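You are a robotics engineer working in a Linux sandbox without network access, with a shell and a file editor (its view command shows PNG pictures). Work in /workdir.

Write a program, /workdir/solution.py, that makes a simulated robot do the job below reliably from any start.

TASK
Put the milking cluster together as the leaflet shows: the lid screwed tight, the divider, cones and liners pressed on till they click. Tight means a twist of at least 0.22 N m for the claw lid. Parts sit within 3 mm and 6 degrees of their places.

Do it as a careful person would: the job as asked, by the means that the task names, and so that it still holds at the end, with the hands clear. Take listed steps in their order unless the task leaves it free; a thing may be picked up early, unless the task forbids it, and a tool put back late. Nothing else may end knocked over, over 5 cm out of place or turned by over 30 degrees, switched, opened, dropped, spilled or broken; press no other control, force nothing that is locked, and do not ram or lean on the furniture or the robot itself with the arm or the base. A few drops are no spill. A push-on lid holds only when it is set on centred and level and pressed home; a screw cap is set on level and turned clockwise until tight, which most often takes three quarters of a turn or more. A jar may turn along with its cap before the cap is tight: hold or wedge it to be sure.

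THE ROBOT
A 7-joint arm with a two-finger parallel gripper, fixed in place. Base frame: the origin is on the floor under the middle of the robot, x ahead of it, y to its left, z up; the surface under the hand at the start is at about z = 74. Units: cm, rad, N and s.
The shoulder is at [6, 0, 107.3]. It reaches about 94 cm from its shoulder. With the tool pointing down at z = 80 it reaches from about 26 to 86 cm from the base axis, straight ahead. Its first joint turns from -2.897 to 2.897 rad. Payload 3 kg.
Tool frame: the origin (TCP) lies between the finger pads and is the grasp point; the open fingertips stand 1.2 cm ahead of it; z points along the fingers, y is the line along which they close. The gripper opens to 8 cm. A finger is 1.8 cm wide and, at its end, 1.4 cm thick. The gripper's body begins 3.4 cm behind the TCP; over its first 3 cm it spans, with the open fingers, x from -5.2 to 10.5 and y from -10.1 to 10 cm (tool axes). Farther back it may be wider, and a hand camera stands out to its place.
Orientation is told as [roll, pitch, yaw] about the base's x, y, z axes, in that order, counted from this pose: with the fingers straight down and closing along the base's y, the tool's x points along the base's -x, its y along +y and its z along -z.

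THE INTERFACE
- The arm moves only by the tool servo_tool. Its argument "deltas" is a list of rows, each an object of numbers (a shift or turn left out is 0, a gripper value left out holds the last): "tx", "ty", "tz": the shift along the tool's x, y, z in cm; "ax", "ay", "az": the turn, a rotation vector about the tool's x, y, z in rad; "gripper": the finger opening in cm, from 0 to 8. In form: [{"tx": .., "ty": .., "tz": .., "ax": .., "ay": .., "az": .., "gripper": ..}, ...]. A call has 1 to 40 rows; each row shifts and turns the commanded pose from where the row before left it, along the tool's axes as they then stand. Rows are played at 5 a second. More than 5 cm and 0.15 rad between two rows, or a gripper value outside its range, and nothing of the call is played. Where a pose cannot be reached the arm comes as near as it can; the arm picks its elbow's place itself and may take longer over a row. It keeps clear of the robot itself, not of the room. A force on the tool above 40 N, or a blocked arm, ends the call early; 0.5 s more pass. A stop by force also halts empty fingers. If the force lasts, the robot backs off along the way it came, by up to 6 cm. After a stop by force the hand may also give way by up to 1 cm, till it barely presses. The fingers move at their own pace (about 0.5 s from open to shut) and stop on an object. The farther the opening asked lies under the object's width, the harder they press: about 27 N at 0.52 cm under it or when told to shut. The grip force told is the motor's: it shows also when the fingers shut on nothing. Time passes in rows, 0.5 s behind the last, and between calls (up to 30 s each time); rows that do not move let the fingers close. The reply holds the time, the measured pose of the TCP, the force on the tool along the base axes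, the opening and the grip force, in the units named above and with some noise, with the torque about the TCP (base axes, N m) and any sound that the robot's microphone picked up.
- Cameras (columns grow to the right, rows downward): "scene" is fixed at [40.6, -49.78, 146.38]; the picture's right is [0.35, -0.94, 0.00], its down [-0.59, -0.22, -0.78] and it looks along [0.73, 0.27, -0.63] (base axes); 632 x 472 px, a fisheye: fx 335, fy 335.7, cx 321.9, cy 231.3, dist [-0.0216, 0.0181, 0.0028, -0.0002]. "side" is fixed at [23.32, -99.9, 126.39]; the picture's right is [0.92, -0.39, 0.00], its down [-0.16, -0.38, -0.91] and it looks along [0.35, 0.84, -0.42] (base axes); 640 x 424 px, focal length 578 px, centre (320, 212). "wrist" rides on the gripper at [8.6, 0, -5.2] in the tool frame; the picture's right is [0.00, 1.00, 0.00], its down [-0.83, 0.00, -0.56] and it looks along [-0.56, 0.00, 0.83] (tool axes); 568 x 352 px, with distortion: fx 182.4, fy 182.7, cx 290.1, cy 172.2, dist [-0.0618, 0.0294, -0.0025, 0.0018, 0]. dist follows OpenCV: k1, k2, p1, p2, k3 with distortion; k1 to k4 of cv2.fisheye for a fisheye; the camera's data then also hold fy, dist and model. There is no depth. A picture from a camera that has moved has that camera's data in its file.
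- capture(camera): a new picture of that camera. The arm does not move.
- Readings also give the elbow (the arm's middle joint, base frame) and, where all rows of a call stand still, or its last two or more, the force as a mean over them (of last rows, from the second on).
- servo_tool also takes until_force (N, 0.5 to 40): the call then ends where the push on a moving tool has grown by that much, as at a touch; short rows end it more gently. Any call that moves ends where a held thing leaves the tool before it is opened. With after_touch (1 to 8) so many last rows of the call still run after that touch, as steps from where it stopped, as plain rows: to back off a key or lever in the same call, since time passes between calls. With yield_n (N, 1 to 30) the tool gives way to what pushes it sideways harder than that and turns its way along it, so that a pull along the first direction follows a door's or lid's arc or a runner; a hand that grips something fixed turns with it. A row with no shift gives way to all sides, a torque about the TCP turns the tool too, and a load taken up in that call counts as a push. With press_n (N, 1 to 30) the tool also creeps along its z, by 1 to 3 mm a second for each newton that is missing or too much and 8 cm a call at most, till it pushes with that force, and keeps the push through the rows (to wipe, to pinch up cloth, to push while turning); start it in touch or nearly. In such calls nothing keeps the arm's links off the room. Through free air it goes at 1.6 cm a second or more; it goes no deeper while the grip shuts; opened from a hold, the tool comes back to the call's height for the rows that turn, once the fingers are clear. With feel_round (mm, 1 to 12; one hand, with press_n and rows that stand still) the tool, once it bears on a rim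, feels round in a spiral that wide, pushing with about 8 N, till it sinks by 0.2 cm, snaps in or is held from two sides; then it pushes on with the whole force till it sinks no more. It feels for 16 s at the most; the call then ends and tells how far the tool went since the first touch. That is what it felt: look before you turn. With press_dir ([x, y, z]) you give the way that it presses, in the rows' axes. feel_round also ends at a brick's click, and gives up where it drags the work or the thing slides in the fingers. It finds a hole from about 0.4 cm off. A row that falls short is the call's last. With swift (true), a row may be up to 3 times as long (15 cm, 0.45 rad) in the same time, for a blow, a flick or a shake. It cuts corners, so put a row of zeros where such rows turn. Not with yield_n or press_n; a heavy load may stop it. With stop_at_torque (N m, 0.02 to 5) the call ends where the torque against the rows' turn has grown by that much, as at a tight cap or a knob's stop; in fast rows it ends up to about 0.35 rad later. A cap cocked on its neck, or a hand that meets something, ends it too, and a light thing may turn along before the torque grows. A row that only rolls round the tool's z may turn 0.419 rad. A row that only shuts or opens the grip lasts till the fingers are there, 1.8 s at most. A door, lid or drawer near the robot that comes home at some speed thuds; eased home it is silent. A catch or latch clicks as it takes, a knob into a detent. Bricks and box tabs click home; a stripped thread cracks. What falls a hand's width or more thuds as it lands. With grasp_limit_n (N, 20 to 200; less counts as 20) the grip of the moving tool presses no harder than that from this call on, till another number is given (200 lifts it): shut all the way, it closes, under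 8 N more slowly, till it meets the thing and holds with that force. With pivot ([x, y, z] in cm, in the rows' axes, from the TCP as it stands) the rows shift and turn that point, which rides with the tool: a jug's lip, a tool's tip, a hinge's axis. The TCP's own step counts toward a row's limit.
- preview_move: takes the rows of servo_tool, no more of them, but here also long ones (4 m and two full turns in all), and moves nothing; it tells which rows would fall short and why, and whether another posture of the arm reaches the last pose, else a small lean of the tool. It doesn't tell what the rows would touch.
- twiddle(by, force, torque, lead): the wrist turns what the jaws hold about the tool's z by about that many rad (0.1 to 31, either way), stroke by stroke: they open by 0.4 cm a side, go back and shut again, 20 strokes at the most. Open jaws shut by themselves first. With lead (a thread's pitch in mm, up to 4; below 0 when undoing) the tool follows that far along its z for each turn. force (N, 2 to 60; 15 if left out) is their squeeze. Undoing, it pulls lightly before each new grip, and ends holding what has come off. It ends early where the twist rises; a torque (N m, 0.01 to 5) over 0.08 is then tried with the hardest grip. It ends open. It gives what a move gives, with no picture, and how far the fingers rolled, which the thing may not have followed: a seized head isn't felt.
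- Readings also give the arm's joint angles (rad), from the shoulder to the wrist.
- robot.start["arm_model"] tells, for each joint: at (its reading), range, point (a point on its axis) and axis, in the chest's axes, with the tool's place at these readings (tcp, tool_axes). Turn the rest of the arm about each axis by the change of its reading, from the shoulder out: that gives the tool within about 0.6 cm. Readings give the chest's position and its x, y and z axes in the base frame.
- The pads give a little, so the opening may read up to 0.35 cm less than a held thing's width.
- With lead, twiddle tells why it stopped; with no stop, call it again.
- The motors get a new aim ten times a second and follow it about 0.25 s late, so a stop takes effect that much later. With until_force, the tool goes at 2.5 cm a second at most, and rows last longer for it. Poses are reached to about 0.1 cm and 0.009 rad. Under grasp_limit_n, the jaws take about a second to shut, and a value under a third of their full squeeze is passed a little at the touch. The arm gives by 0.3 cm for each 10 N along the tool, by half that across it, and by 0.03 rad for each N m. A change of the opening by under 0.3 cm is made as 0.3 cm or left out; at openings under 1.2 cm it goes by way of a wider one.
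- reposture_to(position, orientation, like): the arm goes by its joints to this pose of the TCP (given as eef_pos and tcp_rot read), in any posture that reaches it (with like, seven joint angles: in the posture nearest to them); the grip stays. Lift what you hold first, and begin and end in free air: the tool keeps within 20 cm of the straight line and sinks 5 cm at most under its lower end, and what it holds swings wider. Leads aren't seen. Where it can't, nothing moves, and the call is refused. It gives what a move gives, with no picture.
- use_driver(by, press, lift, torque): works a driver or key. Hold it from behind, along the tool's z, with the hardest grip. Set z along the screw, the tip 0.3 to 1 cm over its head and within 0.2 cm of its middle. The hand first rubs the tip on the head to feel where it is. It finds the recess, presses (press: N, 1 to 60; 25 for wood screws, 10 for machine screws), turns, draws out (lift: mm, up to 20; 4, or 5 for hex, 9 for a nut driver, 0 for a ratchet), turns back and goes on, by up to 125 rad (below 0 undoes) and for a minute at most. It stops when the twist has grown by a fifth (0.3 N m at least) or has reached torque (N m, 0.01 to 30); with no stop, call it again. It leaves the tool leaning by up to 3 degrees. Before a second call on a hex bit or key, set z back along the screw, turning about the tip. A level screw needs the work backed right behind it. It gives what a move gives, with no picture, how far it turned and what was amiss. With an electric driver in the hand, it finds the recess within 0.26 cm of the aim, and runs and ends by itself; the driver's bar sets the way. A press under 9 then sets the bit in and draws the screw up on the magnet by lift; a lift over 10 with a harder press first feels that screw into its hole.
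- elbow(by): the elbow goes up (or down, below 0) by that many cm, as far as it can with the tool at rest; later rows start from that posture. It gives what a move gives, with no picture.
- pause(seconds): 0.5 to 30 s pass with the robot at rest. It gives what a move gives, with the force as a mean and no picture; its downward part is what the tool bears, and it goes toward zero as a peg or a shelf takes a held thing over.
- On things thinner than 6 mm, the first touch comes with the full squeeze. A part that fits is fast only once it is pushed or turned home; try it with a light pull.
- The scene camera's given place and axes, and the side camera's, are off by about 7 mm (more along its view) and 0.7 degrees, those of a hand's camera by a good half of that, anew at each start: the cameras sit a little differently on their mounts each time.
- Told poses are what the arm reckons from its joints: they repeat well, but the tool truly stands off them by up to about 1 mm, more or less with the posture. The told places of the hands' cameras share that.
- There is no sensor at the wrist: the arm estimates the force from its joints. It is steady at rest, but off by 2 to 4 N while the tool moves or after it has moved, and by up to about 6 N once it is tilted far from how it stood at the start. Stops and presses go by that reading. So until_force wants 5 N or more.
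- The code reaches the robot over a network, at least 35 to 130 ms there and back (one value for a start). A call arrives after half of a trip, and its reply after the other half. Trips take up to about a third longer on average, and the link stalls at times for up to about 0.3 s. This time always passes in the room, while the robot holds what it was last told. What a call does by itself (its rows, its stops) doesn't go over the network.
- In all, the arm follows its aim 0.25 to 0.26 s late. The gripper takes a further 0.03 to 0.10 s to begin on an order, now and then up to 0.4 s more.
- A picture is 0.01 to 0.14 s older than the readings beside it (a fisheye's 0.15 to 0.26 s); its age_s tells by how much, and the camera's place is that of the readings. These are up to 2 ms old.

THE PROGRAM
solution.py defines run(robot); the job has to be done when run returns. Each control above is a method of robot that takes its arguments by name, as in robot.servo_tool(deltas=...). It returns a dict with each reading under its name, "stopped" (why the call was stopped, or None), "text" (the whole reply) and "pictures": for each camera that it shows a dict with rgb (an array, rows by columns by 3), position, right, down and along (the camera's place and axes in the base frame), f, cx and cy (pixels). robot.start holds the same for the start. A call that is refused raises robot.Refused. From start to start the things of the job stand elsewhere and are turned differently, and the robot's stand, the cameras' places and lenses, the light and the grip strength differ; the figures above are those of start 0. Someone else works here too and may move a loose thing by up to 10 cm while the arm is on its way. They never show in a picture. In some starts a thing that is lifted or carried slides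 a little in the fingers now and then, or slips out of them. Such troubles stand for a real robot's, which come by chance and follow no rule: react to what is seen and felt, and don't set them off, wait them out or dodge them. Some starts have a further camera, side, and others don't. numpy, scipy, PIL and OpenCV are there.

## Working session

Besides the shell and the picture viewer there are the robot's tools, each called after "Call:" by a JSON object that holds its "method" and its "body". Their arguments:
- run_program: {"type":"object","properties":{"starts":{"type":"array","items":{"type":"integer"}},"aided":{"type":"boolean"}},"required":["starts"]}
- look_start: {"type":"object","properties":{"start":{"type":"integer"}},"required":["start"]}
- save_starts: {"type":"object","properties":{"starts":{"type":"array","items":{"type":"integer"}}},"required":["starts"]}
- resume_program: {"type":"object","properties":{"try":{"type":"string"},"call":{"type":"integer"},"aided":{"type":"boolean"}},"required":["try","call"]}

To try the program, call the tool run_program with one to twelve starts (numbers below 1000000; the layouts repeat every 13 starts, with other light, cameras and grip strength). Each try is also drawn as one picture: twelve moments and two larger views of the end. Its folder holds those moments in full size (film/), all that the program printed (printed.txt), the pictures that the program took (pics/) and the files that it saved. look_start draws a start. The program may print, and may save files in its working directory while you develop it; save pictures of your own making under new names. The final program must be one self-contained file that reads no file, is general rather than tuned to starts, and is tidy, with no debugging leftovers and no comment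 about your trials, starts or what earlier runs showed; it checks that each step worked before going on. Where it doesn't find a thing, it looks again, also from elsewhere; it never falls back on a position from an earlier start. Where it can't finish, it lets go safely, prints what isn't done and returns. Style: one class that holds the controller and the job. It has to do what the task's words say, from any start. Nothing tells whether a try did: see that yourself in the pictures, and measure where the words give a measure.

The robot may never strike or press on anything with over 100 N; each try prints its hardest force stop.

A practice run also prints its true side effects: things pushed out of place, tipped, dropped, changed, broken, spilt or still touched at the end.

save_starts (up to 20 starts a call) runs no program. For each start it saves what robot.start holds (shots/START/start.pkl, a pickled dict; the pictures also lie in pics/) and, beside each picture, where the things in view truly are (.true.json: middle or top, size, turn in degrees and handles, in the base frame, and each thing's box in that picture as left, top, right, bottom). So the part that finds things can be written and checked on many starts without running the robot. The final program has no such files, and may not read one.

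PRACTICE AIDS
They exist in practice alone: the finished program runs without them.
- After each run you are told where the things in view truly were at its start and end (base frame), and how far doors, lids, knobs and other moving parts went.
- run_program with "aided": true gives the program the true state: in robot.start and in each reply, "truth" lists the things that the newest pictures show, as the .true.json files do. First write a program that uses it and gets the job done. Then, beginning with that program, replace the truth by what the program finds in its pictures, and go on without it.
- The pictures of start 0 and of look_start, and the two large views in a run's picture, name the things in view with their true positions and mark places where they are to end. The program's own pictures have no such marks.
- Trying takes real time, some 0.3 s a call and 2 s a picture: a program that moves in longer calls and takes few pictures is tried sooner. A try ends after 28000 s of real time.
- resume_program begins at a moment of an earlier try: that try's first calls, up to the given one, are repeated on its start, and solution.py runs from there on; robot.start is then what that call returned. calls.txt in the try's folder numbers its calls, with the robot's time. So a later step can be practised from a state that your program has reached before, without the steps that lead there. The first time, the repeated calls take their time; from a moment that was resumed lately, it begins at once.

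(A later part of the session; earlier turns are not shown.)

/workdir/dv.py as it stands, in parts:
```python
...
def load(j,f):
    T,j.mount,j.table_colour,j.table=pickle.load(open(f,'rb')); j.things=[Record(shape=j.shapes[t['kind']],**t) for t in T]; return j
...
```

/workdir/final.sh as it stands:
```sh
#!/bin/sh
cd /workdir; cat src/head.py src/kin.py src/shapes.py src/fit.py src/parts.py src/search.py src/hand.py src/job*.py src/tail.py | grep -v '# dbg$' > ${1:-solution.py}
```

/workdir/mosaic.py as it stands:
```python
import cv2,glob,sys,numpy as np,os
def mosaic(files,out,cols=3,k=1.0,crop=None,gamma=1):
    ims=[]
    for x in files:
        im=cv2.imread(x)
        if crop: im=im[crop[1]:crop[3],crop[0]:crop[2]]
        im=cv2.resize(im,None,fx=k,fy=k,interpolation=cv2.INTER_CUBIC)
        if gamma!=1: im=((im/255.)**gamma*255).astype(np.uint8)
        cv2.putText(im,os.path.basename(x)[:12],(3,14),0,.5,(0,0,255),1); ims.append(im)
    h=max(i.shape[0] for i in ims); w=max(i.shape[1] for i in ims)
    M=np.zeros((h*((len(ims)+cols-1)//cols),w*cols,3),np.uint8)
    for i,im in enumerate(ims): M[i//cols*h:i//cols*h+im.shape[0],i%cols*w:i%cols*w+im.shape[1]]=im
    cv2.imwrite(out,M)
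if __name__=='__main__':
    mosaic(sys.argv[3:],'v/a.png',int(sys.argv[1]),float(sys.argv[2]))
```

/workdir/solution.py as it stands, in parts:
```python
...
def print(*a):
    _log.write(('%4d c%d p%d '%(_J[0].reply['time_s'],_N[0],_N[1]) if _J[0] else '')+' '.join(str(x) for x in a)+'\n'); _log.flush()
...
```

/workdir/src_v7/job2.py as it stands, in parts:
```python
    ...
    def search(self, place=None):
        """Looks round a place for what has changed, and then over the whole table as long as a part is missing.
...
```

```bash
cd /workdir && cp final_v7.py solution.py; d=$(ls -d runs/*start126 | tail -1); echo $d; grep -v -E "push|shut|on seat|Looking|track|  found (cone|shell|liner|claw|rack|leaflet|board)" $d/log.txt | head -44 | cut -c1-180
```

```text
runs/056_start126
 598 c71 p18   found divider [86.97 41.44 75.1 ] t0 y-26 e0.80 c0.73 m1.18 n164
 598 c71 p18 surveyed claw [67.05  7.09 76.8 ] t0 y-0 e0.63 c0.63 m0.71 [ 0.2   0.04 -0.37 -0.   -0.   -0.01] [ 49.98 102.17 -43.5   51.78]
 598 c71 p18 plan shell [50.06  2.57 79.9 ] t0 y158 e0.74 c0.74 m1.00 n28 spare cost 4.5 w4.3 d0.0 lean-32 tilt32 []
 652 c92 p20   gripped p [50.03, 2.54, 84.36] F [-0.5, -2.1, 0.6] g 4.3/40.1  
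 655 c93 p20   lifted [0. 0. 8.] p [49.99, 2.58, 92.33] F [-0.2, -2.1, -2.3] g 4.3/39.7  
 666 c104 p21   hold shell e0.75 [ 0.04 -0.04 -0.03] across 0.04 0.2 | true-est [ 0.03 -0.06  0.03] tilt 28 yaw 21
 671 c106 p21   behind [ 0.07 -0.04  0.03] p [86.89, 40.51, 84.65] F [1.1, -1.1, -0.6] g 4.3/40.2   | true-est [ 0.03 -0.09 -0.02] tilt 29 yaw 21
 676 c107 p21   raked [-0.82 -7.06 -0.11] p [86.07, 33.45, 84.54] F [1.4, -1.7, -1.9] g 4.3/40.0   | true-est [ 0.05 -0.03 -0.01] tilt 29 yaw 21
 679 c108 p21   lifted [0. 0. 8.] p [86.08, 33.52, 92.54] F [2.0, -0.4, -1.3] g 4.3/40.3  
 684 c114 p22   hold shell e0.65 [ 0.08 -0.05 -0.12] across 0.06 0.8 | true-est [ 0.05  0.04 -0.01] tilt 0 yaw 60
 701 c126 p24   set down shell [66.11 34.58 79.9 ] t0 y46 e0.68 c0.68 m1.00 n11 | true-est [ 0.11 -0.78 -0.  ] tilt 0 yaw 60
 715 c138 p27 plan divider [85.24 35.18 75.1 ] t0 y-37 e0.70 c0.83 m1.18 n164 spare cost 9.0 w2.6 d0.8 lean-24 tilt24 []
 750 c161 p29   gripped p [84.91, 34.96, 76.67] F [2.6, -0.8, 2.1] g 2.41/38.7  
 754 c164 p29   lifted [-1.   -1.73  8.  ] p [83.86, 33.17, 84.64] F [1.5, -0.3, -0.4] g 2.41/38.6  
 768 c178 p30   hold divider e0.59 [-0.31 -0.01  0.23] across 0.02 0.0 | true-est [ 0.01  0.02 -0.01] tilt 0 yaw -124
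 785 c190 p32   set down divider [ 52.19 -41.3   75.1 ] t0 y-38 e0.89 c0.94 m1.18 n54 | true-est [ 0.01 -0.1   0.  ] tilt 0 yaw -124
 785 c190 p32 plan divider [ 52.19 -41.3   75.1 ] t0 y-38 e0.89 c0.94 m1.18 n54 seat cost 0.1 w2.6 d0.7 lean0 tilt0 []
 809 c211 p34   gripped p [52.19, -41.37, 76.46] F [1.3, -0.7, 2.9] g 2.45/38.4  
 812 c212 p34   lifted [0. 0. 8.] p [52.17, -41.34, 84.44] F [-0.1, -1.1, 1.4] g 2.45/38.8  
 828 c225 p35   hold divider e0.52 [-0.21  0.02  0.18] across 0.02 0.0 | true-est [ 0.05 -0.02  0.03] tilt 0 yaw -90
 843 c237 p35   lowered 0.15 p [67.07, 7.08, 84.52] F [-2.7, -0.3, 9.3] g 2.45/39.0   | true-est [ 0.06 -0.06  0.05] tilt 3 yaw -90
 858 c250 p38   inspect divider [67.07  7.1  82.96] t1 y-0 e0.72 c0.64 m1.18 n101 [ 0.02  0.01 -0.04] | true-est [-0.07 -0.1   0.14] tilt 0 yaw -90
 879 c265 p38   pressed 0.04 True
 893 c277 p41   inspect divider [67.06  7.1  82.87] t1 y0 e0.73 c0.57 m1.18 n112 [ 0.01  0.01 -0.13] | true-est [-0.06 -0.1   0.13] tilt 0 yaw -90
 898 c278 p41 Not done: 4 cone, 4 shell, 4 liner not properly in place.
 898 c278 p41 END 898.2
```

```bash
cd /workdir && ./final.sh && python lint.py solution.py | grep -v shadow; awk 'length>120' solution.py; python -c "import solution"; diff final_v7.py solution.py; grep -n -E "open\(|pickle|truth|dbg|if False" solution.py | head; cp solution.py final_v8.py; rm -rf src_v8; cp -r src src_v8; sed -n 1,8p solution.py
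```

```text
unread fields {None}
641a642
> RAKE_STROKE = 7
1367a1369,1389
>     def raking_task(self, rake, thing):
>         """The poses in which a long part reaches down behind a thing, leaning the way that it is to be drawn."""
>         points, others = apply(thing.pose, thing.shape.points), self.obstacles(rake, thing)
>         bearing = np.arctan2(*(self.arm.points[0] - middle(thing))[1::-1])
>         goals, costs = [], []
>         for off in np.linspace(-1, 1, 11):
>             heading = turn(UP * (bearing + off))
>             stroke = np.linspace(0, RAKE_STROKE, 37)[:, None, None] * heading[:, 0]
>             cramped = np.mean(gaps(points + 0.4 * UP + stroke, others).min(1) < 0.3)
>             for tilt, share in ((0.3, 0.3), (0.5, 0.3), (0.65, 0.5), (0.8, 0.5), (0.5, 0.75), (0.75, 0.75)):
>                 for where in spun(pose(middle(thing), heading @ turn((0, tilt, 0))), 12):
>                     tine = apply(where, rake.shape.points[::2])
>                     rise = UP * (points[:, 2].min() + share * np.ptp(points[:, 2]) - tine[:, 2].min())
>                     shifts = rise - 1.4 * stroke
>                     room = gaps(tine + shifts, [thing]).min(1)
>                     for shift in shifts[(room > 0.35) & (np.minimum.accumulate(room) < 0)][:1]:  # just past the thing
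>                         if gaps(tine + shift + stroke[::6], others).min() > 0.3:
>                             goals.append(pose(shift[0]) @ where)
>                             costs.append(4 * (1 - np.cos(off)) + 10 * cramped + tilt + 3 * share)
>         return goals and Record(seat=None, goals=lambda hold: (np.array(goals), np.array(costs)), thing=thing)
> 
1744c1766,1793
<     def carry_out(self, plan):
---
>     def raking_plan(self):
>         """The best plan to draw in a part that lies too far out for any grasp, with a shell or a liner for a rake."""
>         plans = []
>         for thing in filter(self.movable, self.loose(*STEPS)):
>             if np.linalg.norm((middle(thing) - self.arm.points[0])[:2]) > 85 and not self.free_grasps(thing, False):
>                 for rake in filter(self.movable, self.loose('shell') + self.loose('liner')):
>                     task = rake is not thing and all(plan.blockers for plan in plans) and self.raking_task(rake, thing)
>                     plans += filter(None, [task and self.plan(rake, task)])
>         return min(plans, key=self.effort, default=None)
> 
>     def draw_in(self, task):
>         """Rakes a thing towards the robot with the held part, puts that down and sees where the thing has got to."""
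>         thing, placing = task.thing, self.bring(task)
>         self.check_hold(self.picture())
>         tool = placing.goal @ inverse(self.in_hand)
>         self.slide(raised(tool, 4))
>         self.slide(tool, 0.3, until_force=9)
>         start, balls = self.tool, self.balls()
>         stroke = np.linspace(0, RAKE_STROKE, 15)[:, None] * unit(placing.goal[:3, 2] * (1, 1, 0))
>         free = self.room(apply(start, balls[:, :3]) + stroke[:, None], balls[:, 3], self.obstacles(thing))[0]
>         self.slide(pose(stroke[np.minimum.accumulate(free) >= min(0, free[0])][-1]) @ start, 0.3, until_force=12)
>         thing.pose = pose(0.85 * (self.tool - start)[:3, 3] * (1, 1, 0)) @ thing.pose
>         thing.moves, thing.failures = thing.moves + 1, 0
>         self.lift()
>         self.set_down(self.spare_task(self.held))
>         self.search(middle(thing))
> 
>     def carry_out(self, plan, then=None):
1751c1800
<                 (self.set_down if plan.task.seat is None else self.mount_part)(plan.task)
---
>                 (then or (self.set_down if plan.task.seat is None else self.mount_part))(plan.task)
1838a1888,1891
>             return True
>         plan = self.unsettled and self.raking_plan()
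>         if plan:
>             self.carry_out(plan, self.draw_in)
"""Puts a milking cluster together: ball, seal, lid, divider, cones, shells and liners, in the leaflet's order.

Models of the parts and fixtures are fitted to the edges in pictures of the wrist camera. Grasps and ways are planned
against these models, whatever stands in the way is set aside first, and each step is checked by sight, by its click
or by its torque. After any trouble the robot looks again and plans anew. Lengths are in cm, angles in rad.
"""
from types import SimpleNamespace as Record
```

Call:
{"method": "run_program", "body": {"starts": [170,171,172,173,174,175,176,177,178,179]}}

```text
start 170: the program ran to its end; ended at 1992 s after 1521 calls; force stops 0; side effects: none; picture: runs/057_start170/film.png
truly, at the start (base frame, cm): valve ball middle [59.7, 5.9, 75.0], turned -165.0 degrees; claw seal middle [78.0, 30.0, 75.8], turned -90.0 degrees; teat cup shell middle [78.3, -3.0, 79.9], turned 69.0 degrees; teat cup shell middle [46.6, -18.8, 79.9], turned -139.0 degrees; teat cup shell middle [67.5, -27.8, 79.9], turned -62.0 degrees; teat cup shell middle [57.6, -41.8, 79.9], turned 157.0 degrees; claw lid middle [92.0, 21.4, 76.0], turned -101.0 degrees; air divider middle [67.7, -14.0, 75.6], turned -45.0 degrees; amber sight cone middle [47.8, 22.2, 76.1], turned -16.0 degrees; teat cup liner middle [53.4, -3.9, 76.1], turned 93.0 degrees; amber sight cone middle [64.9, 20.9, 76.1], turned 88.0 degrees; teat cup liner middle [54.4, -17.3, 76.3], turned 75.0 degrees; amber sight cone middle [67.8, 12.5, 76.1], turned 119.0 degrees; teat cup liner middle [78.3, -14.3, 76.1], turned 114.0 degrees; amber sight cone middle [57.1, 22.7, 76.1], turned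 -120.0 degrees; teat cup liner middle [71.7, -55.4, 76.1], turned -165.0 degrees
truly, at the end (base frame, cm): valve ball middle [67.0, -7.9, 77.2], turned -175.0 degrees; claw seal middle [67.0, -8.0, 78.7], turned -164.0 degrees; teat cup shell middle [60.0, -1.7, 86.4], turned -90.0 degrees; teat cup shell middle [72.8, -14.4, 86.4], turned -91.0 degrees; teat cup shell middle [72.9, -1.6, 86.4], turned -89.0 degrees; teat cup shell middle [60.1, -14.4, 86.4], turned -90.0 degrees; claw lid middle [67.0, -8.0, 80.9], turned 135.0 degrees; air divider middle [67.0, -8.0, 83.0], turned 1.0 degrees; amber sight cone middle [60.6, -14.4, 80.2], turned -26.0 degrees; teat cup liner middle [73.4, -14.4, 90.2], turned -120.0 degrees; amber sight cone middle [73.4, -14.4, 80.2], turned 98.0 degrees; teat cup liner middle [73.5, -1.6, 90.2], turned -136.0 degrees; amber sight cone middle [73.4, -1.6, 80.2], turned 123.0 degrees; teat cup liner middle [60.6, -1.7, 90.2], turned -131.0 degrees; amber sight cone middle [60.6, -1.6, 80.2], turned -120.0 degrees; teat cup liner middle [60.6, -14.3, 90.2], turned -66.0 degrees
Looking again: the fingers met something at the divider.
The cluster is assembled.

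start 171: the program ran to its end; ended at 1798 s after 1309 calls; force stops 1, the hardest at 40 N; side effects: none; picture: runs/057_start171/film.png
truly, at the start (base frame, cm): valve ball middle [73.8, 47.9, 75.0], turned -179.0 degrees; claw seal middle [78.0, 40.0, 75.8], turned -90.0 degrees; teat cup shell middle [78.4, 2.0, 79.9], turned 64.0 degrees; teat cup shell middle [61.5, -17.3, 79.9], turned 5.0 degrees; teat cup shell middle [44.3, -5.1, 79.9], turned -72.0 degrees; teat cup shell middle [63.4, -33.5, 79.9], turned -160.0 degrees; claw lid middle [77.4, 12.0, 76.3], turned -132.0 degrees; air divider middle [66.5, 7.4, 75.6], turned -24.0 degrees; amber sight cone middle [48.5, 17.3, 76.1], turned -80.0 degrees; teat cup liner middle [69.0, -19.3, 76.1], turned -84.0 degrees; amber sight cone middle [51.3, 29.0, 76.1], turned -102.0 degrees; teat cup liner middle [55.3, 0.9, 76.1], turned 62.0 degrees; amber sight cone middle [52.4, 7.6, 76.1], turned -57.0 degrees; teat cup liner middle [51.2, -32.3, 76.1], turned 147.0 degrees; amber sight cone middle [57.5, 33.9, 76.1], turned 177.0 degrees; teat cup liner middle [82.0, -35.1, 76.3], turned 138.0 degrees
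truly, at the end (base frame, cm): valve ball middle [67.1, 1.9, 77.2], turned 122.0 degrees; claw seal middle [67.1, 2.0, 78.7], turned -172.0 degrees; teat cup shell middle [60.1, 8.4, 86.4], turned -91.0 degrees; teat cup shell middle [72.8, 8.4, 86.4], turned -90.0 degrees; teat cup shell middle [72.8, -4.5, 86.4], turned -91.0 degrees; teat cup shell middle [60.1, -4.4, 86.4], turned -89.0 degrees; claw lid middle [67.0, 2.0, 80.9], turned 65.0 degrees; air divider middle [67.0, 2.0, 83.0], turned 0.0 degrees; amber sight cone middle [73.4, -4.4, 80.2], turned -153.0 degrees; teat cup liner middle [60.6, 8.4, 90.2], turned -108.0 degrees; amber sight cone middle [60.6, 8.4, 80.2], turned -137.0 degrees; teat cup liner middle [73.4, 8.4, 90.2], turned -146.0 degrees; amber sight cone middle [73.4, 8.4, 80.2], turned -98.0 degrees; teat cup liner middle [73.4, -4.5, 90.2], turned 160.0 degrees; amber sight cone middle [60.6, -4.4, 80.2], turned 112.0 degrees; teat cup liner middle [60.6, -4.4, 90.2], turned -56.0 degrees
The cluster is assembled.

start 172: the program ran to its end; ended at 1826 s after 1384 calls; force stops 1, the hardest at 40 N; side effects: none; picture: runs/057_start172/film.png
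truly, at the start (base frame, cm): valve ball middle [53.3, 46.2, 75.0], turned -71.0 degrees; claw seal middle [77.7, 39.3, 75.8], turned -92.0 degrees; teat cup shell middle [75.4, -49.7, 79.9], turned 105.0 degrees; teat cup shell middle [54.3, -11.0, 79.9], turned 165.0 degrees; teat cup shell middle [54.3, -26.1, 79.9], turned 85.0 degrees; teat cup shell middle [62.6, -44.2, 79.9], turned -3.0 degrees; claw lid middle [79.1, 20.1, 76.8], turned 15.0 degrees; air divider middle [81.4, 4.1, 75.1], turned 51.0 degrees; amber sight cone middle [60.5, 25.0, 76.1], turned -52.0 degrees; teat cup liner middle [64.7, 23.7, 76.1], turned 153.0 degrees; amber sight cone middle [54.9, 53.4, 76.1], turned 117.0 degrees; teat cup liner middle [79.4, -8.8, 76.1], turned -153.0 degrees; amber sight cone middle [80.4, 11.3, 76.1], turned 79.0 degrees; teat cup liner middle [70.2, -24.6, 76.3], turned -19.0 degrees; amber sight cone middle [67.3, 34.5, 76.1], turned -91.0 degrees; teat cup liner middle [66.8, -34.9, 76.1], turned -169.0 degrees
truly, at the end (base frame, cm): valve ball middle [66.9, 1.9, 77.2], turned -105.0 degrees; claw seal middle [67.0, 2.0, 78.7], turned -72.0 degrees; teat cup shell middle [60.0, -4.5, 86.4], turned -90.0 degrees; teat cup shell middle [72.8, 8.4, 86.4], turned -86.0 degrees; teat cup shell middle [72.8, -4.4, 86.4], turned -90.0 degrees; teat cup shell middle [60.0, 8.4, 86.4], turned -91.0 degrees; claw lid middle [67.0, 2.0, 80.9], turned -148.0 degrees; air divider middle [67.0, 2.0, 83.0], turned 89.0 degrees; amber sight cone middle [73.4, -4.4, 80.2], turned -107.0 degrees; teat cup liner middle [73.4, 8.4, 90.2], turned -139.0 degrees; amber sight cone middle [60.6, -4.4, 80.2], turned 57.0 degrees; teat cup liner middle [60.6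, 8.3, 90.2], turned -87.0 degrees; amber sight cone middle [73.4, 8.4, 80.2], turned 57.0 degrees; teat cup liner middle [73.4, -4.4, 90.2], turned -109.0 degrees; amber sight cone middle [60.6, 8.4, 80.2], turned -106.0 degrees; teat cup liner middle [60.6, -4.5, 90.2], turned -81.0 degrees
The cluster is assembled.

start 173: the program ran to its end; ended at 2056 s after 1491 calls; force stops 0; side effects: none; picture: runs/057_start173/film.png
truly, at the start (base frame, cm): valve ball middle [49.0, 22.6, 75.0], turned 124.0 degrees; claw seal middle [78.7, 40.1, 75.8], turned -90.0 degrees; teat cup shell middle [50.6, 4.7, 79.9], turned 50.0 degrees; teat cup shell middle [62.4, -20.6, 79.9], turned 103.0 degrees; teat cup shell middle [57.6, -29.4, 79.9], turned 125.0 degrees; teat cup shell middle [66.9, -39.8, 79.9], turned 75.0 degrees; claw lid middle [74.4, 24.3, 76.8], turned 6.0 degrees; air divider middle [65.4, 26.0, 75.1], turned -43.0 degrees; amber sight cone middle [62.2, 46.8, 76.1], turned -161.0 degrees; teat cup liner middle [78.2, 4.1, 76.1], turned -49.0 degrees; amber sight cone middle [64.8, 34.2, 76.1], turned -106.0 degrees; teat cup liner middle [70.0, -20.2, 76.1], turned 134.0 degrees; amber sight cone middle [57.7, 21.9, 76.1], turned -111.0 degrees; teat cup liner middle [67.3, -13.1, 76.1], turned 148.0 degrees; amber sight cone middle [63.6, 53.4, 76.1], turned -9.0 degrees; teat cup liner middle [85.1, -36.2, 76.3], turned 151.0 degrees
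truly, at the end (base frame, cm): valve ball middle [67.0, 7.0, 77.2], turned 129.0 degrees; claw seal middle [67.0, 7.0, 78.7], turned -75.0 degrees; teat cup shell middle [72.8, 13.3, 86.4], turned -89.0 degrees; teat cup shell middle [72.8, 0.6, 86.4], turned -90.0 degrees; teat cup shell middle [60.0, 13.4, 86.4], turned -90.0 degrees; teat cup shell middle [60.0, 0.6, 86.4], turned -89.0 degrees; claw lid middle [67.0, 7.0, 80.9], turned -174.0 degrees; air divider middle [67.0, 7.0, 83.0], turned -89.0 degrees; amber sight cone middle [60.6, 13.4, 80.2], turned 163.0 degrees; teat cup liner middle [73.4, 0.6, 90.2], turned -89.0 degrees; amber sight cone middle [73.4, 0.6, 80.2], turned -150.0 degrees; teat cup liner middle [73.3, 13.3, 90.2], turned -44.0 degrees; amber sight cone middle [73.4, 13.4, 80.2], turned -148.0 degrees; teat cup liner middle [60.6, 13.4, 90.2], turned -135.0 degrees; amber sight cone middle [60.6, 0.6, 80.2], turned -33.0 degrees; teat cup liner middle [60.6, 0.6, 90.2], turned -58.0 degrees
The cluster is assembled.

start 174: the program ran to its end; ended at 2081 s after 1564 calls; force stops 0; side effects: none; picture: runs/057_start174/film.png
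truly, at the start (base frame, cm): valve ball middle [78.3, 3.6, 75.0], turned -169.0 degrees; claw seal middle [76.8, 31.2, 75.8], turned -85.0 degrees; teat cup shell middle [67.1, -27.2, 79.9], turned 171.0 degrees; teat cup shell middle [43.4, -25.5, 79.9], turned -160.0 degrees; teat cup shell middle [52.3, -11.3, 79.9], turned -124.0 degrees; teat cup shell middle [57.2, -53.2, 79.9], turned -75.0 degrees; claw lid middle [79.9, 11.9, 76.8], turned -116.0 degrees; air divider middle [67.3, 42.1, 75.1], turned 166.0 degrees; amber sight cone middle [53.6, 21.4, 76.1], turned -120.0 degrees; teat cup liner middle [79.3, -11.2, 76.2], turned -42.0 degrees; amber sight cone middle [42.3, -5.7, 76.1], turned 25.0 degrees; teat cup liner middle [83.9, -45.7, 76.1], turned -64.0 degrees; amber sight cone middle [62.7, 10.4, 76.1], turned 32.0 degrees; teat cup liner middle [66.3, -41.9, 76.1], turned -125.0 degrees; amber sight cone middle [67.4, 26.8, 76.1], turned -108.0 degrees; teat cup liner middle [53.2, -42.8, 76.1], turned -126.0 degrees
truly, at the end (base frame, cm): valve ball middle [66.9, -8.1, 77.2], turned 167.0 degrees; claw seal middle [67.1, -8.0, 78.7], turned -110.0 degrees; teat cup shell middle [72.8, -14.4, 86.4], turned -89.0 degrees; teat cup shell middle [60.0, -1.6, 86.4], turned -91.0 degrees; teat cup shell middle [72.9, -1.6, 86.4], turned -90.0 degrees; teat cup shell middle [60.0, -14.4, 86.4], turned -91.0 degrees; claw lid middle [67.0, -8.0, 80.9], turned 82.0 degrees; air divider middle [67.0, -8.0, 83.0], turned 90.0 degrees; amber sight cone middle [60.6, -1.6, 80.2], turned -135.0 degrees; teat cup liner middle [73.4, -14.4, 90.2], turned -124.0 degrees; amber sight cone middle [73.4, -14.4, 80.2], turned -69.0 degrees; teat cup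 liner middle [60.6, -14.4, 90.2], turned -135.0 degrees; amber sight cone middle [73.4, -1.6, 80.2], turned 36.0 degrees; teat cup liner middle [60.6, -1.6, 90.2], turned -110.0 degrees; amber sight cone middle [60.6, -14.4, 80.2], turned -103.0 degrees; teat cup liner middle [73.5, -1.6, 90.2], turned -112.0 degrees
Looking again: the liner has landed on the rim.
The cluster is assembled.

start 175: the program ran to its end; ended at 1973 s after 1426 calls; force stops 0; side effects: none; picture: runs/057_start175/film.png
truly, at the start (base frame, cm): valve ball middle [81.2, 34.8, 75.8], turned 118.0 degrees; claw seal middle [78.0, 45.0, 75.8], turned -90.0 degrees; teat cup shell middle [60.4, -3.8, 79.9], turned -111.0 degrees; teat cup shell middle [65.1, -38.3, 79.9], turned -50.0 degrees; teat cup shell middle [45.0, 0.4, 79.9], turned -37.0 degrees; teat cup shell middle [52.6, -37.3, 79.9], turned -94.0 degrees; claw lid middle [63.5, 50.9, 76.0], turned 142.0 degrees; air divider middle [74.2, 28.9, 75.9], turned 65.0 degrees; amber sight cone middle [77.6, 16.5, 76.1], turned -155.0 degrees; teat cup liner middle [61.8, 9.3, 79.3], turned -6.0 degrees; amber sight cone middle [56.9, 19.1, 76.1], turned 173.0 degrees; teat cup liner middle [77.0, -1.3, 76.1], turned -53.0 degrees; amber sight cone middle [65.1, 21.3, 76.1], turned 37.0 degrees; teat cup liner middle [72.1, -24.7, 76.3], turned -32.0 degrees; amber sight cone middle [55.9, 27.4, 76.1], turned -162.0 degrees; teat cup liner middle [86.0, -36.5, 76.1], turned 74.0 degrees
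truly, at the end (base frame, cm): valve ball middle [67.1, 7.1, 77.2], turned 122.0 degrees; claw seal middle [67.0, 6.9, 78.7], turned -80.0 degrees; teat cup shell middle [72.9, 0.6, 86.4], turned -89.0 degrees; teat cup shell middle [60.1, 13.4, 86.4], turned -88.0 degrees; teat cup shell middle [72.8, 13.4, 86.4], turned -88.0 degrees; teat cup shell middle [60.0, 0.6, 86.4], turned -90.0 degrees; claw lid middle [67.0, 7.0, 80.9], turned -76.0 degrees; air divider middle [67.0, 7.0, 83.0], turned 91.0 degrees; amber sight cone middle [73.4, 13.4, 80.2], turned -160.0 degrees; teat cup liner middle [73.4, 13.4, 90.2], turned -80.0 degrees; amber sight cone middle [60.6, 13.4, 80.2], turned 157.0 degrees; teat cup liner middle [60.6, 13.4, 90.2], turned -94.0 degrees; amber sight cone middle [73.4, 0.6, 80.2], turned 41.0 degrees; teat cup liner middle [73.4, 0.6, 90.2], turned 164.0 degrees; amber sight cone middle [60.6, 0.6, 80.2], turned -168.0 degrees; teat cup liner middle [60.6, 0.6, 90.2], turned -111.0 degrees
The cluster is assembled.

start 176: the program ran to its end; ended at 2366 s after 1728 calls; force stops 0; side effects: none; picture: runs/057_start176/film.png
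truly, at the start (base frame, cm): valve ball middle [72.3, 51.1, 75.0], turned 48.0 degrees; claw seal middle [78.0, 40.0, 75.8], turned -90.0 degrees; teat cup shell middle [56.3, 0.1, 79.9], turned -15.0 degrees; teat cup shell middle [79.1, -6.6, 79.9], turned 115.0 degrees; teat cup shell middle [65.8, -8.9, 79.9], turned 160.0 degrees; teat cup shell middle [55.6, -47.3, 79.9], turned -86.0 degrees; claw lid middle [45.7, 9.5, 76.0], turned -91.0 degrees; air divider middle [80.1, 0.9, 75.1], turned 167.0 degrees; amber sight cone middle [79.8, 12.2, 76.1], turned 169.0 degrees; teat cup liner middle [85.2, -38.1, 76.1], turned 106.0 degrees; amber sight cone middle [55.1, 11.8, 76.1], turned -10.0 degrees; teat cup liner middle [56.6, -21.7, 76.1], turned -170.0 degrees; amber sight cone middle [56.7, 37.4, 76.1], turned 114.0 degrees; teat cup liner middle [54.2, -37.2, 76.1], turned -25.0 degrees; amber sight cone middle [61.3, 48.9, 76.1], turned 90.0 degrees; teat cup liner middle [69.7, -19.3, 76.4], turned -158.0 degrees
truly, at the end (base frame, cm): valve ball middle [67.1, 2.1, 77.2], turned -16.0 degrees; claw seal middle [67.0, 2.0, 78.7], turned -49.0 degrees; teat cup shell middle [60.1, 8.4, 86.4], turned -90.0 degrees; teat cup shell middle [72.9, 8.4, 86.4], turned -91.0 degrees; teat cup shell middle [72.8, -4.4, 86.4], turned -89.0 degrees; teat cup shell middle [60.1, -4.4, 86.4], turned -90.0 degrees; claw lid middle [67.0, 2.0, 80.9], turned 38.0 degrees; air divider middle [67.0, 2.0, 83.0], turned -178.0 degrees; amber sight cone middle [73.4, -4.4, 80.2], turned -47.0 degrees; teat cup liner middle [60.6, -4.4, 90.2], turned -77.0 degrees; amber sight cone middle [73.4, 8.4, 80.2], turned 16.0 degrees; teat cup liner middle [73.4, -4.4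, 90.2], turned 161.0 degrees; amber sight cone middle [60.6, 8.4, 80.2], turned 98.0 degrees; teat cup liner middle [60.6, 8.4, 90.2], turned -121.0 degrees; amber sight cone middle [60.6, -4.4, 80.2], turned -42.0 degrees; teat cup liner middle [73.4, 8.4, 90.2], turned -113.0 degrees
Looking again: the lid is not where it was.
Looking again: the shell has moved.
The cluster is assembled.

start 177: the program ran to its end; ended at 3832 s after 1994 calls; force stops 0; side effects: none; picture: runs/057_start177/film.png
truly, at the start (base frame, cm): valve ball middle [70.3, 29.1, 75.0], turned 52.0 degrees; claw seal middle [78.0, 50.0, 75.8], turned -90.0 degrees; teat cup shell middle [66.1, -34.6, 79.9], turned -132.0 degrees; teat cup shell middle [57.7, -3.4, 79.9], turned 81.0 degrees; teat cup shell middle [48.5, -11.3, 79.9], turned 69.0 degrees; teat cup shell middle [58.4, -16.1, 79.9], turned 9.0 degrees; claw lid middle [57.5, 23.1, 76.3], turned 139.0 degrees; air divider middle [60.7, 42.6, 75.1], turned -117.0 degrees; amber sight cone middle [47.5, 33.1, 76.1], turned -63.0 degrees; teat cup liner middle [73.7, 8.4, 77.3], turned -47.0 degrees; amber sight cone middle [81.0, 20.7, 76.1], turned -151.0 degrees; teat cup liner middle [88.1, -25.1, 76.1], turned -36.0 degrees; amber sight cone middle [66.2, 63.6, 76.1], turned 84.0 degrees; teat cup liner middle [77.2, 1.5, 76.1], turned -134.0 degrees; amber sight cone middle [47.8, 49.2, 76.1], turned 92.0 degrees; teat cup liner middle [50.9, -25.9, 76.1], turned 177.0 degrees
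truly, at the end (base frame, cm): valve ball middle [67.1, 12.0, 77.2], turned -153.0 degrees; claw seal middle [67.0, 12.0, 78.7], turned -83.0 degrees; teat cup shell middle [66.1, -34.6, 79.9], turned -132.0 degrees; teat cup shell middle [57.7, -3.4, 79.9], turned 81.0 degrees; teat cup shell middle [48.5, -11.3, 79.9], turned 69.0 degrees; teat cup shell middle [58.4, -16.1, 79.9], turned 9.0 degrees; claw lid middle [67.0, 12.0, 80.9], turned -78.0 degrees; air divider middle [103.8, 50.9, 75.5], turned 107.0 degrees; amber sight cone middle [47.5, 33.1, 76.1], turned -63.0 degrees; teat cup liner middle [64.9, 39.8, 76.1], turned 78.0 degrees; amber sight cone middle [81.0, 20.7, 76.1], turned -151.0 degrees; teat cup liner middle [88.1, -25.1, 76.1], turned -36.0 degrees; amber sight cone middle [66.2, 63.6, 76.1], turned 84.0 degrees; teat cup liner middle [59.1, 53.6, 76.1], turned 90.0 degrees; amber sight cone middle [47.8, 49.2, 76.1], turned 92.0 degrees; teat cup liner middle [50.9, -25.9, 76.1], turned 177.0 degrees
Looking again: the fingers missed the divider.
Looking again: the divider slipped out.
Looking again: a divider is nowhere to be seen.
Looking again: a divider is nowhere to be seen.
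Looking again: a divider is nowhere to be seen.
Looking again: the divider is not where it was.
Looking again: a divider is nowhere to be seen.
Looking again: a divider is nowhere to be seen.
Looking again: no divider can be taken.
Looking again: a divider is nowhere to be seen.
Looking again: a divider is nowhere to be seen.
Looking again: no divider can be taken.
Looking again: a divider is nowhere to be seen.
Looking again: a divider is nowhere to be seen.
Giving up: no divider can be taken.
Not done: 1 divider, 4 cone, 4 shell, 4 liner not properly in place.

start 178: the program ran to its end; ended at 1867 s after 1392 calls; force stops 0; side effects: none; picture: runs/057_start178/film.png
truly, at the start (base frame, cm): valve ball middle [76.4, 29.1, 75.8], turned 89.0 degrees; claw seal middle [78.0, 45.0, 75.8], turned -90.0 degrees; teat cup shell middle [55.0, -8.0, 79.9], turned 104.0 degrees; teat cup shell middle [49.5, 2.7, 79.9], turned -112.0 degrees; teat cup shell middle [83.3, -36.1, 79.9], turned -91.0 degrees; teat cup shell middle [73.2, -46.3, 79.9], turned -109.0 degrees; claw lid middle [48.5, 50.9, 76.0], turned 2.0 degrees; air divider middle [87.8, 34.4, 75.1], turned -28.0 degrees; amber sight cone middle [59.3, 54.9, 76.1], turned -118.0 degrees; teat cup liner middle [80.0, 5.4, 76.1], turned -24.0 degrees; amber sight cone middle [80.8, 17.3, 76.1], turned 69.0 degrees; teat cup liner middle [65.3, 16.5, 76.4], turned 151.0 degrees; amber sight cone middle [57.1, 45.4, 76.1], turned -66.0 degrees; teat cup liner middle [59.0, -28.6, 76.1], turned 134.0 degrees; amber sight cone middle [67.5, 46.4, 76.1], turned -35.0 degrees; teat cup liner middle [51.6, -23.3, 76.1], turned 157.0 degrees
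truly, at the end (base frame, cm): valve ball middle [67.1, 6.9, 77.2], turned 45.0 degrees; claw seal middle [67.0, 6.9, 78.7], turned -75.0 degrees; teat cup shell middle [72.9, 0.6, 86.4], turned -88.0 degrees; teat cup shell middle [72.8, 13.4, 86.4], turned -90.0 degrees; teat cup shell middle [60.1, 13.4, 86.4], turned -90.0 degrees; teat cup shell middle [60.0, 0.6, 86.4], turned -90.0 degrees; claw lid middle [67.0, 7.0, 80.9], turned 164.0 degrees; air divider middle [67.0, 7.0, 83.0], turned -90.0 degrees; amber sight cone middle [60.6, 0.6, 80.2], turned -78.0 degrees; teat cup liner middle [73.5, 0.6, 90.2], turned -142.0 degrees; amber sight cone middle [73.4, 13.4, 80.2], turned 74.0 degrees; teat cup liner middle [73.4, 13.4, 90.2], turned 177.0 degrees; amber sight cone middle [60.6, 13.4, 80.2], turned -126.0 degrees; teat cup liner middle [60.6, 0.6, 90.2], turned -161.0 degrees; amber sight cone middle [73.4, 0.6, 80.2], turned -60.0 degrees; teat cup liner middle [60.7, 13.4, 90.2], turned -142.0 degrees
The cluster is assembled.

start 179: the program ran to its end; ended at 2377 s after 1732 calls; force stops 0; side effects: none; picture: runs/057_start179/film.png
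truly, at the start (base frame, cm): valve ball middle [60.8, 46.4, 75.0], turned 60.0 degrees; claw seal middle [77.6, 45.3, 75.8], turned -87.0 degrees; teat cup shell middle [66.7, -25.0, 79.9], turned -74.0 degrees; teat cup shell middle [55.8, 2.5, 79.9], turned -68.0 degrees; teat cup shell middle [62.8, -35.0, 79.9], turned -43.0 degrees; teat cup shell middle [82.3, -45.9, 79.9], turned 9.0 degrees; claw lid middle [67.6, 15.7, 76.5], turned -172.0 degrees; air divider middle [80.4, 4.2, 75.1], turned 41.0 degrees; amber sight cone middle [51.7, 26.9, 76.1], turned -90.0 degrees; teat cup liner middle [62.1, -10.7, 76.1], turned -162.0 degrees; amber sight cone middle [44.8, 43.7, 76.1], turned -32.0 degrees; teat cup liner middle [65.6, -43.8, 76.1], turned 46.0 degrees; amber sight cone middle [66.1, 54.0, 76.1], turned -52.0 degrees; teat cup liner middle [54.0, -38.6, 76.1], turned -108.0 degrees; amber sight cone middle [63.5, 40.1, 76.1], turned -83.0 degrees; teat cup liner middle [55.8, -26.7, 76.1], turned 167.0 degrees
truly, at the end (base frame, cm): valve ball middle [66.9, 6.9, 77.2], turned -36.0 degrees; claw seal middle [67.0, 7.0, 78.7], turned -40.0 degrees; teat cup shell middle [72.9, 13.4, 86.4], turned -90.0 degrees; teat cup shell middle [72.8, 0.6, 86.4], turned -90.0 degrees; teat cup shell middle [60.0, 13.4, 86.4], turned -90.0 degrees; teat cup shell middle [60.0, 0.6, 86.4], turned -90.0 degrees; claw lid middle [67.0, 7.0, 80.9], turned -3.0 degrees; air divider middle [67.0, 7.0, 83.0], turned 1.0 degrees; amber sight cone middle [73.4, 13.4, 80.2], turned -102.0 degrees; teat cup liner middle [60.6, 0.6, 90.2], turned -140.0 degrees; amber sight cone middle [60.6, 13.4, 80.2], turned -63.0 degrees; teat cup liner middle [60.6,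 13.4, 90.2], turned 153.0 degrees; amber sight cone middle [60.6, 0.6, 80.2], turned -121.0 degrees; teat cup liner middle [73.4, 0.6, 90.2], turned -83.0 degrees; amber sight cone middle [73.4, 0.6, 80.2], turned -97.0 degrees; teat cup liner middle [73.4, 13.4, 90.2], turned -133.0 degrees
Looking again: the divider is not where it was.
Looking again: the shell slipped out.
Looking again: the shell has moved.
Looking again: the shell has moved.
Looking again: the shell slipped out.
The cluster is assembled.
```

```bash
cd /workdir && cmp solution.py final_v8.py; grep -n twiddle runs/057_start177/calls.txt; python - <<'E'
import glob,os,json
d='runs/057_start177'
fs=sorted(glob.glob(d+'/pics/*wrist.png'),key=lambda n:int(os.path.basename(n).split('_')[0]))[1:]
calls=[l.split() for l in open(d+'/calls.txt')]
caps=[int(c[0]) for c in calls if c[-1]=='capture']
tw=[int(c[0]) for c in calls if c[-1]=='twiddle'][-1]
k=0
for f,c in zip(fs,caps):
    if tw<c<tw+130:
        J=json.load(open(f[:-3]+'json')); print(os.path.basename(f),c,J['position'],J['along'])
print(' '.join('%s:%s'%(c[0],c[-1][:3]) for c in calls[tw:tw+110]))
E
```

```text
322:322 493.6 s twiddle
366_wrist.png 326 [58.41, 13.15, 93.38] [0.5631, -0.0684, -0.8236]
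370_wrist.png 330 [61.63, 23.04, 92.78] [0.3244, -0.6392, -0.6973]
376_wrist.png 336 [66.14, -0.03, 92.77] [0.0597, 0.7149, -0.6967]
382_wrist.png 342 [61.29, 33.97, 89.63] [-0.0285, 0.5614, -0.827]
389_wrist.png 348 [61.29, 34.03, 85.11] [-0.0445, 0.5597, -0.8275]
402_wrist.png 361 [49.66, 34.07, 105.83] [0.3421, 0.2696, -0.9001]
406_wrist.png 365 [48.63, 49.78, 105.82] [0.379, -0.2226, -0.8982]
412_wrist.png 370 [64.67, 29.3, 105.81] [-0.125, 0.4173, -0.9001]
417_wrist.png 375 [44.69, 41.36, 92.69] [0.4808, 0.0041, -0.8769]
423_wrist.png 380 [52.76, 31.94, 92.64] [0.0779, 0.4748, -0.8766]
427_wrist.png 384 [57.55, 35.8, 90.71] [-0.2229, 0.3819, -0.8969]
433_wrist.png 390 [58.0, 35.26, 86.19] [-0.2316, 0.3764, -0.8971]
451_wrist.png 407 [53.45, 15.91, 105.85] [0.4131, 0.1345, -0.9007]
455_wrist.png 411 [57.75, 31.04, 105.77] [0.2827, -0.3366, -0.8982]
460_wrist.png 416 [66.03, 6.36, 105.83] [0.0212, 0.4347, -0.9003]
465_wrist.png 420 [25.69, 33.05, 107.22] [0.2847, 0.4817, -0.8289]
468_wrist.png 423 [37.35, 22.21, 107.2] [0.46, 0.3223, -0.8273]
471_wrist.png 426 [43.63, 7.68, 107.22] [0.5529, 0.1059, -0.8265]
474_wrist.png 429 [43.43, -8.36, 107.22] [0.5491, -0.1199, -0.8271]
477_wrist.png 432 [36.73, -22.77, 107.19] [0.4516, -0.3369, -0.8261]
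481_wrist.png 436 [59.82, -24.76, 107.18] [0.513, -0.2378, -0.8248]
484_wrist.png 439 [65.35, -0.74, 107.2] [0.5627, -0.0083, -0.8266]
487_wrist.png 442 [60.6, 23.46, 107.18] [0.5159, 0.2206, -0.8277]
490_wrist.png 445 [46.51, 43.5, 107.23] [0.3805, 0.4133, -0.8272]
497_wrist.png 451 [53.23, 68.04, 110.28] [-0.1015, -0.1456, -0.9841]
323:ser 324:ser 325:pau 326:cap 327:rep 328:rep 329:pau 330:cap 331:rep 332:rep 333:rep 334:rep 335:pau 336:cap 337:ser 338:rep 339:rep 340:rep 341:pau 342:cap 343:ser 344:ser 345:ser 346:ser 347:pau 348:cap 349:ser 350:ser 351:ser 352:ser 353:ser 354:ser 355:ser 356:ser 357:ser 358:rep 359:rep 360:pau 361:cap 362:rep 363:rep 364:pau 365:cap 366:rep 367:rep 368:rep 369:pau 370:cap 371:rep 372:rep 373:rep 374:pau 375:cap 376:rep 377:rep 378:rep 379:pau 380:cap 381:ser 382:rep 383:pau 384:cap 385:ser 386:ser 387:ser 388:ser 389:pau 390:cap 391:ser 392:ser 393:ser 394:ser 395:ser 396:ser 397:ser 398:ser 399:rep 400:rep 401:rep 402:rep 403:ser 404:rep 405:rep 406:pau 407:cap 408:rep 409:rep 410:pau 411:cap 412:rep 413:rep 414:rep 415:pau 416:cap 417:rep 418:rep 419:pau 420:cap 421:rep 422:pau 423:cap 424:rep 425:pau 426:cap 427:rep 428:pau 429:cap 430:rep 431:pau 432:cap
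```

```bash
cd /workdir && p=runs/057_start177/pics; python mosaic.py 3 0.8 $p/382_wrist.png $p/389_wrist.png $p/402_wrist.png $p/417_wrist.png $p/423_wrist.png $p/427_wrist.png $p/433_wrist.png $p/451_wrist.png $p/455_wrist.png; sed -n '348,358p;390,405p' runs/057_start177/calls.txt | tr '\n' ';'
```

```text
348 526.7 s capture;349 527.8 s servo_tool;350 528.8 s servo_tool;351 531.6 s servo_tool;352 532.7 s servo_tool;353 533.7 s servo_tool;354 535.9 s servo_tool;355 536.9 s servo_tool;356 539.0 s servo_tool;357 540.4 s servo_tool;358 541.9 s reposture_to;390 601.2 s capture;391 602.3 s servo_tool;392 603.3 s servo_tool;393 604.4 s servo_tool;394 605.4 s servo_tool;395 608.2 s servo_tool;396 610.0 s servo_tool;397 611.0 s servo_tool;398 613.3 s servo_tool;399 614.3 s reposture_to;400 615.2 s reposture_to;401 616.2 s reposture_to;402 617.2 s reposture_to;403 618.9 s servo_tool;404 620.3 s reposture_to;405 621.7 s reposture_to;
```

View /workdir/v/a.png

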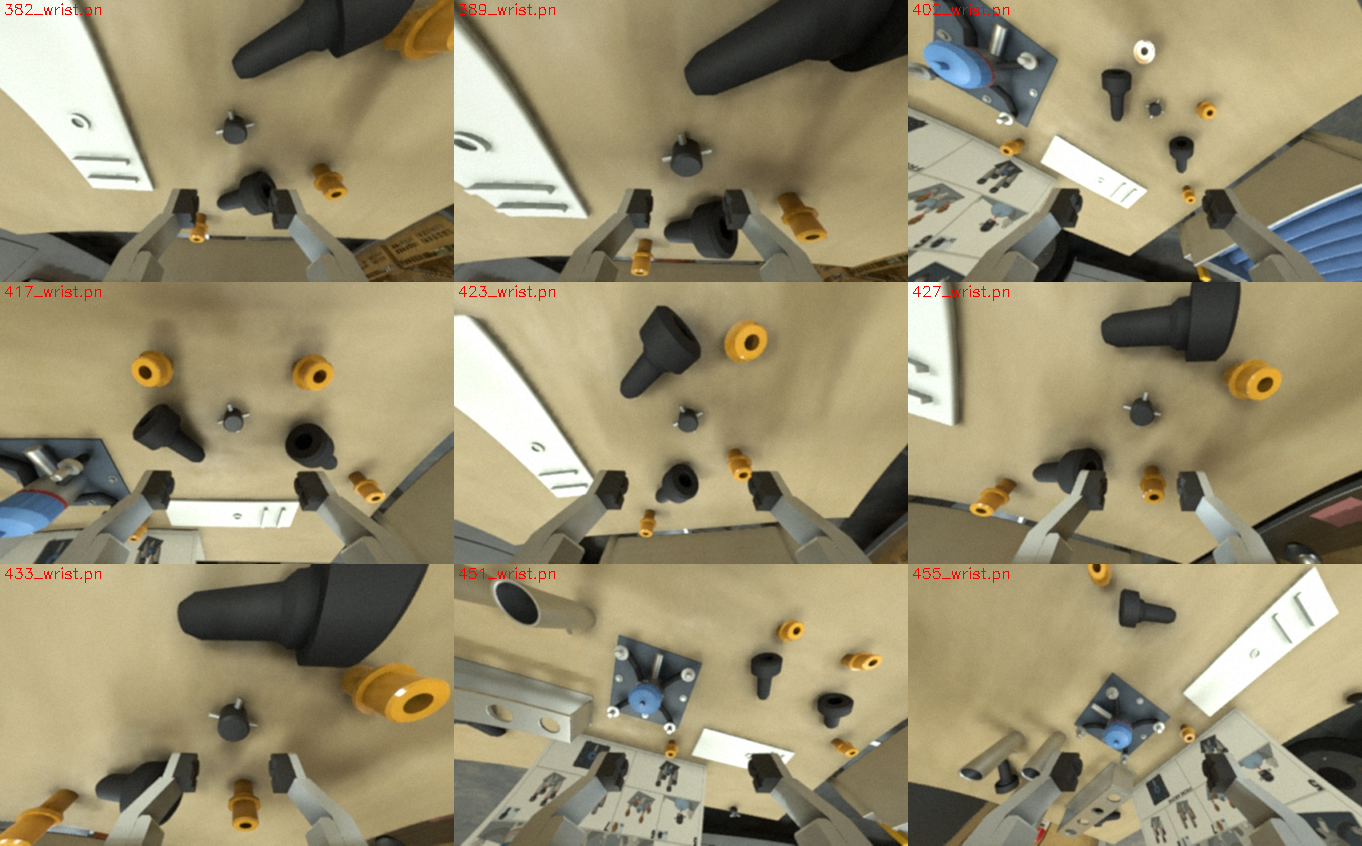

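```bash
cd /workdir; echo; grep -h -o -E "TROUBLE the [a-z]+ slipped out" runs/0[2-4]*/log.txt | sort | uniq -c; grep -h -o -E "the [a-z]+ slipped out" runs/047*/printed.txt runs/052*/printed.txt runs/057*/printed.txt | sort | uniq -c
python - <<'E'
import glob,re,numpy as np
out={}
for f in sorted(glob.glob('runs/0[2-5]*/log.txt')):
    L=open(f).read().split('\n')
    for i,l in enumerate(L):
        m=re.search(r'TROUBLE the (\w+) slipped out \[([^\]]*)\] p \[([^\]]*)\]',l)
        if m:
            p=np.array(m[3].split(','),float)
            for l2 in L[i+1:i+60]:
                n=re.search(r'plan ',l2)
                c=re.search(r'confirm %s \[([^\]]*)\].* m([\d.]+)'%m[1],l2)
                if c and float(c[2])>.6:
                    q=np.array(c[1].split(),float); out.setdefault(m[1],[]).append(int(np.linalg.norm((q-p)[:2]))); break
                if n: break
for k,v in out.items(): print(k,sorted(v))
E
```

```text
     11 TROUBLE the ball slipped out
     23 TROUBLE the cone slipped out
     12 TROUBLE the divider slipped out
     18 TROUBLE the lid slipped out
     11 TROUBLE the liner slipped out
     12 TROUBLE the seal slipped out
     25 TROUBLE the shell slipped out
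      1 the cone slipped out
      1 the divider slipped out
      2 the liner slipped out
      1 the seal slipped out
     12 the shell slipped out
shell [0, 0, 0, 0, 0, 0, 0, 0, 0, 3, 7, 8, 9, 9, 11, 11, 12, 12, 13, 13, 91]
lid [0, 0, 0, 0, 0, 1, 1, 2, 4, 5, 5, 6, 7, 10, 12, 12, 13, 25]
liner [2, 3, 5, 5, 8, 13, 15, 19, 22, 22]
seal [2, 2, 2, 2, 2, 2, 3, 3, 4, 13]
ball [0, 0, 0, 0, 0, 0, 0, 0, 0, 30]
divider [0, 0, 1, 3, 4, 5, 6, 10, 12, 23, 23]
cone [0, 1, 1, 1, 1, 2, 2, 4, 6, 7, 11, 11, 12, 14, 14, 16, 19, 26, 42]
```

```bash
cd /workdir && cmp solution.py final_v8.py && cmp solution.py runs/057_start179/solution.py && echo same_as_tested; python -c "import solution"; grep -n -E "^(import|from) " solution.py; grep -c -E "open\(|pickle|truth|dbg|if False|imwrite|imread" solution.py; grep -n -i -E "#.*(start [0-9]|trial|earlier run)" solution.py; grep -n "print(" solution.py | cut -c1-150; grep -n "^class " solution.py
```

```text
same_as_tested
7:from types import SimpleNamespace as Record
9:import cv2
10:import numpy as np
11:from scipy import ndimage
12:from scipy.spatial.transform import Rotation
0
1958:                print(f'Giving up: {trouble}.' if in_a_row > 9 else f'Looking again: {trouble}.')
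1983:        print(f'Not done: {undone} not properly in place.' if undone else 'The cluster is assembled.')
549:class Thing:
778:class Trouble(Exception):
786:class ClusterAssembly:
```

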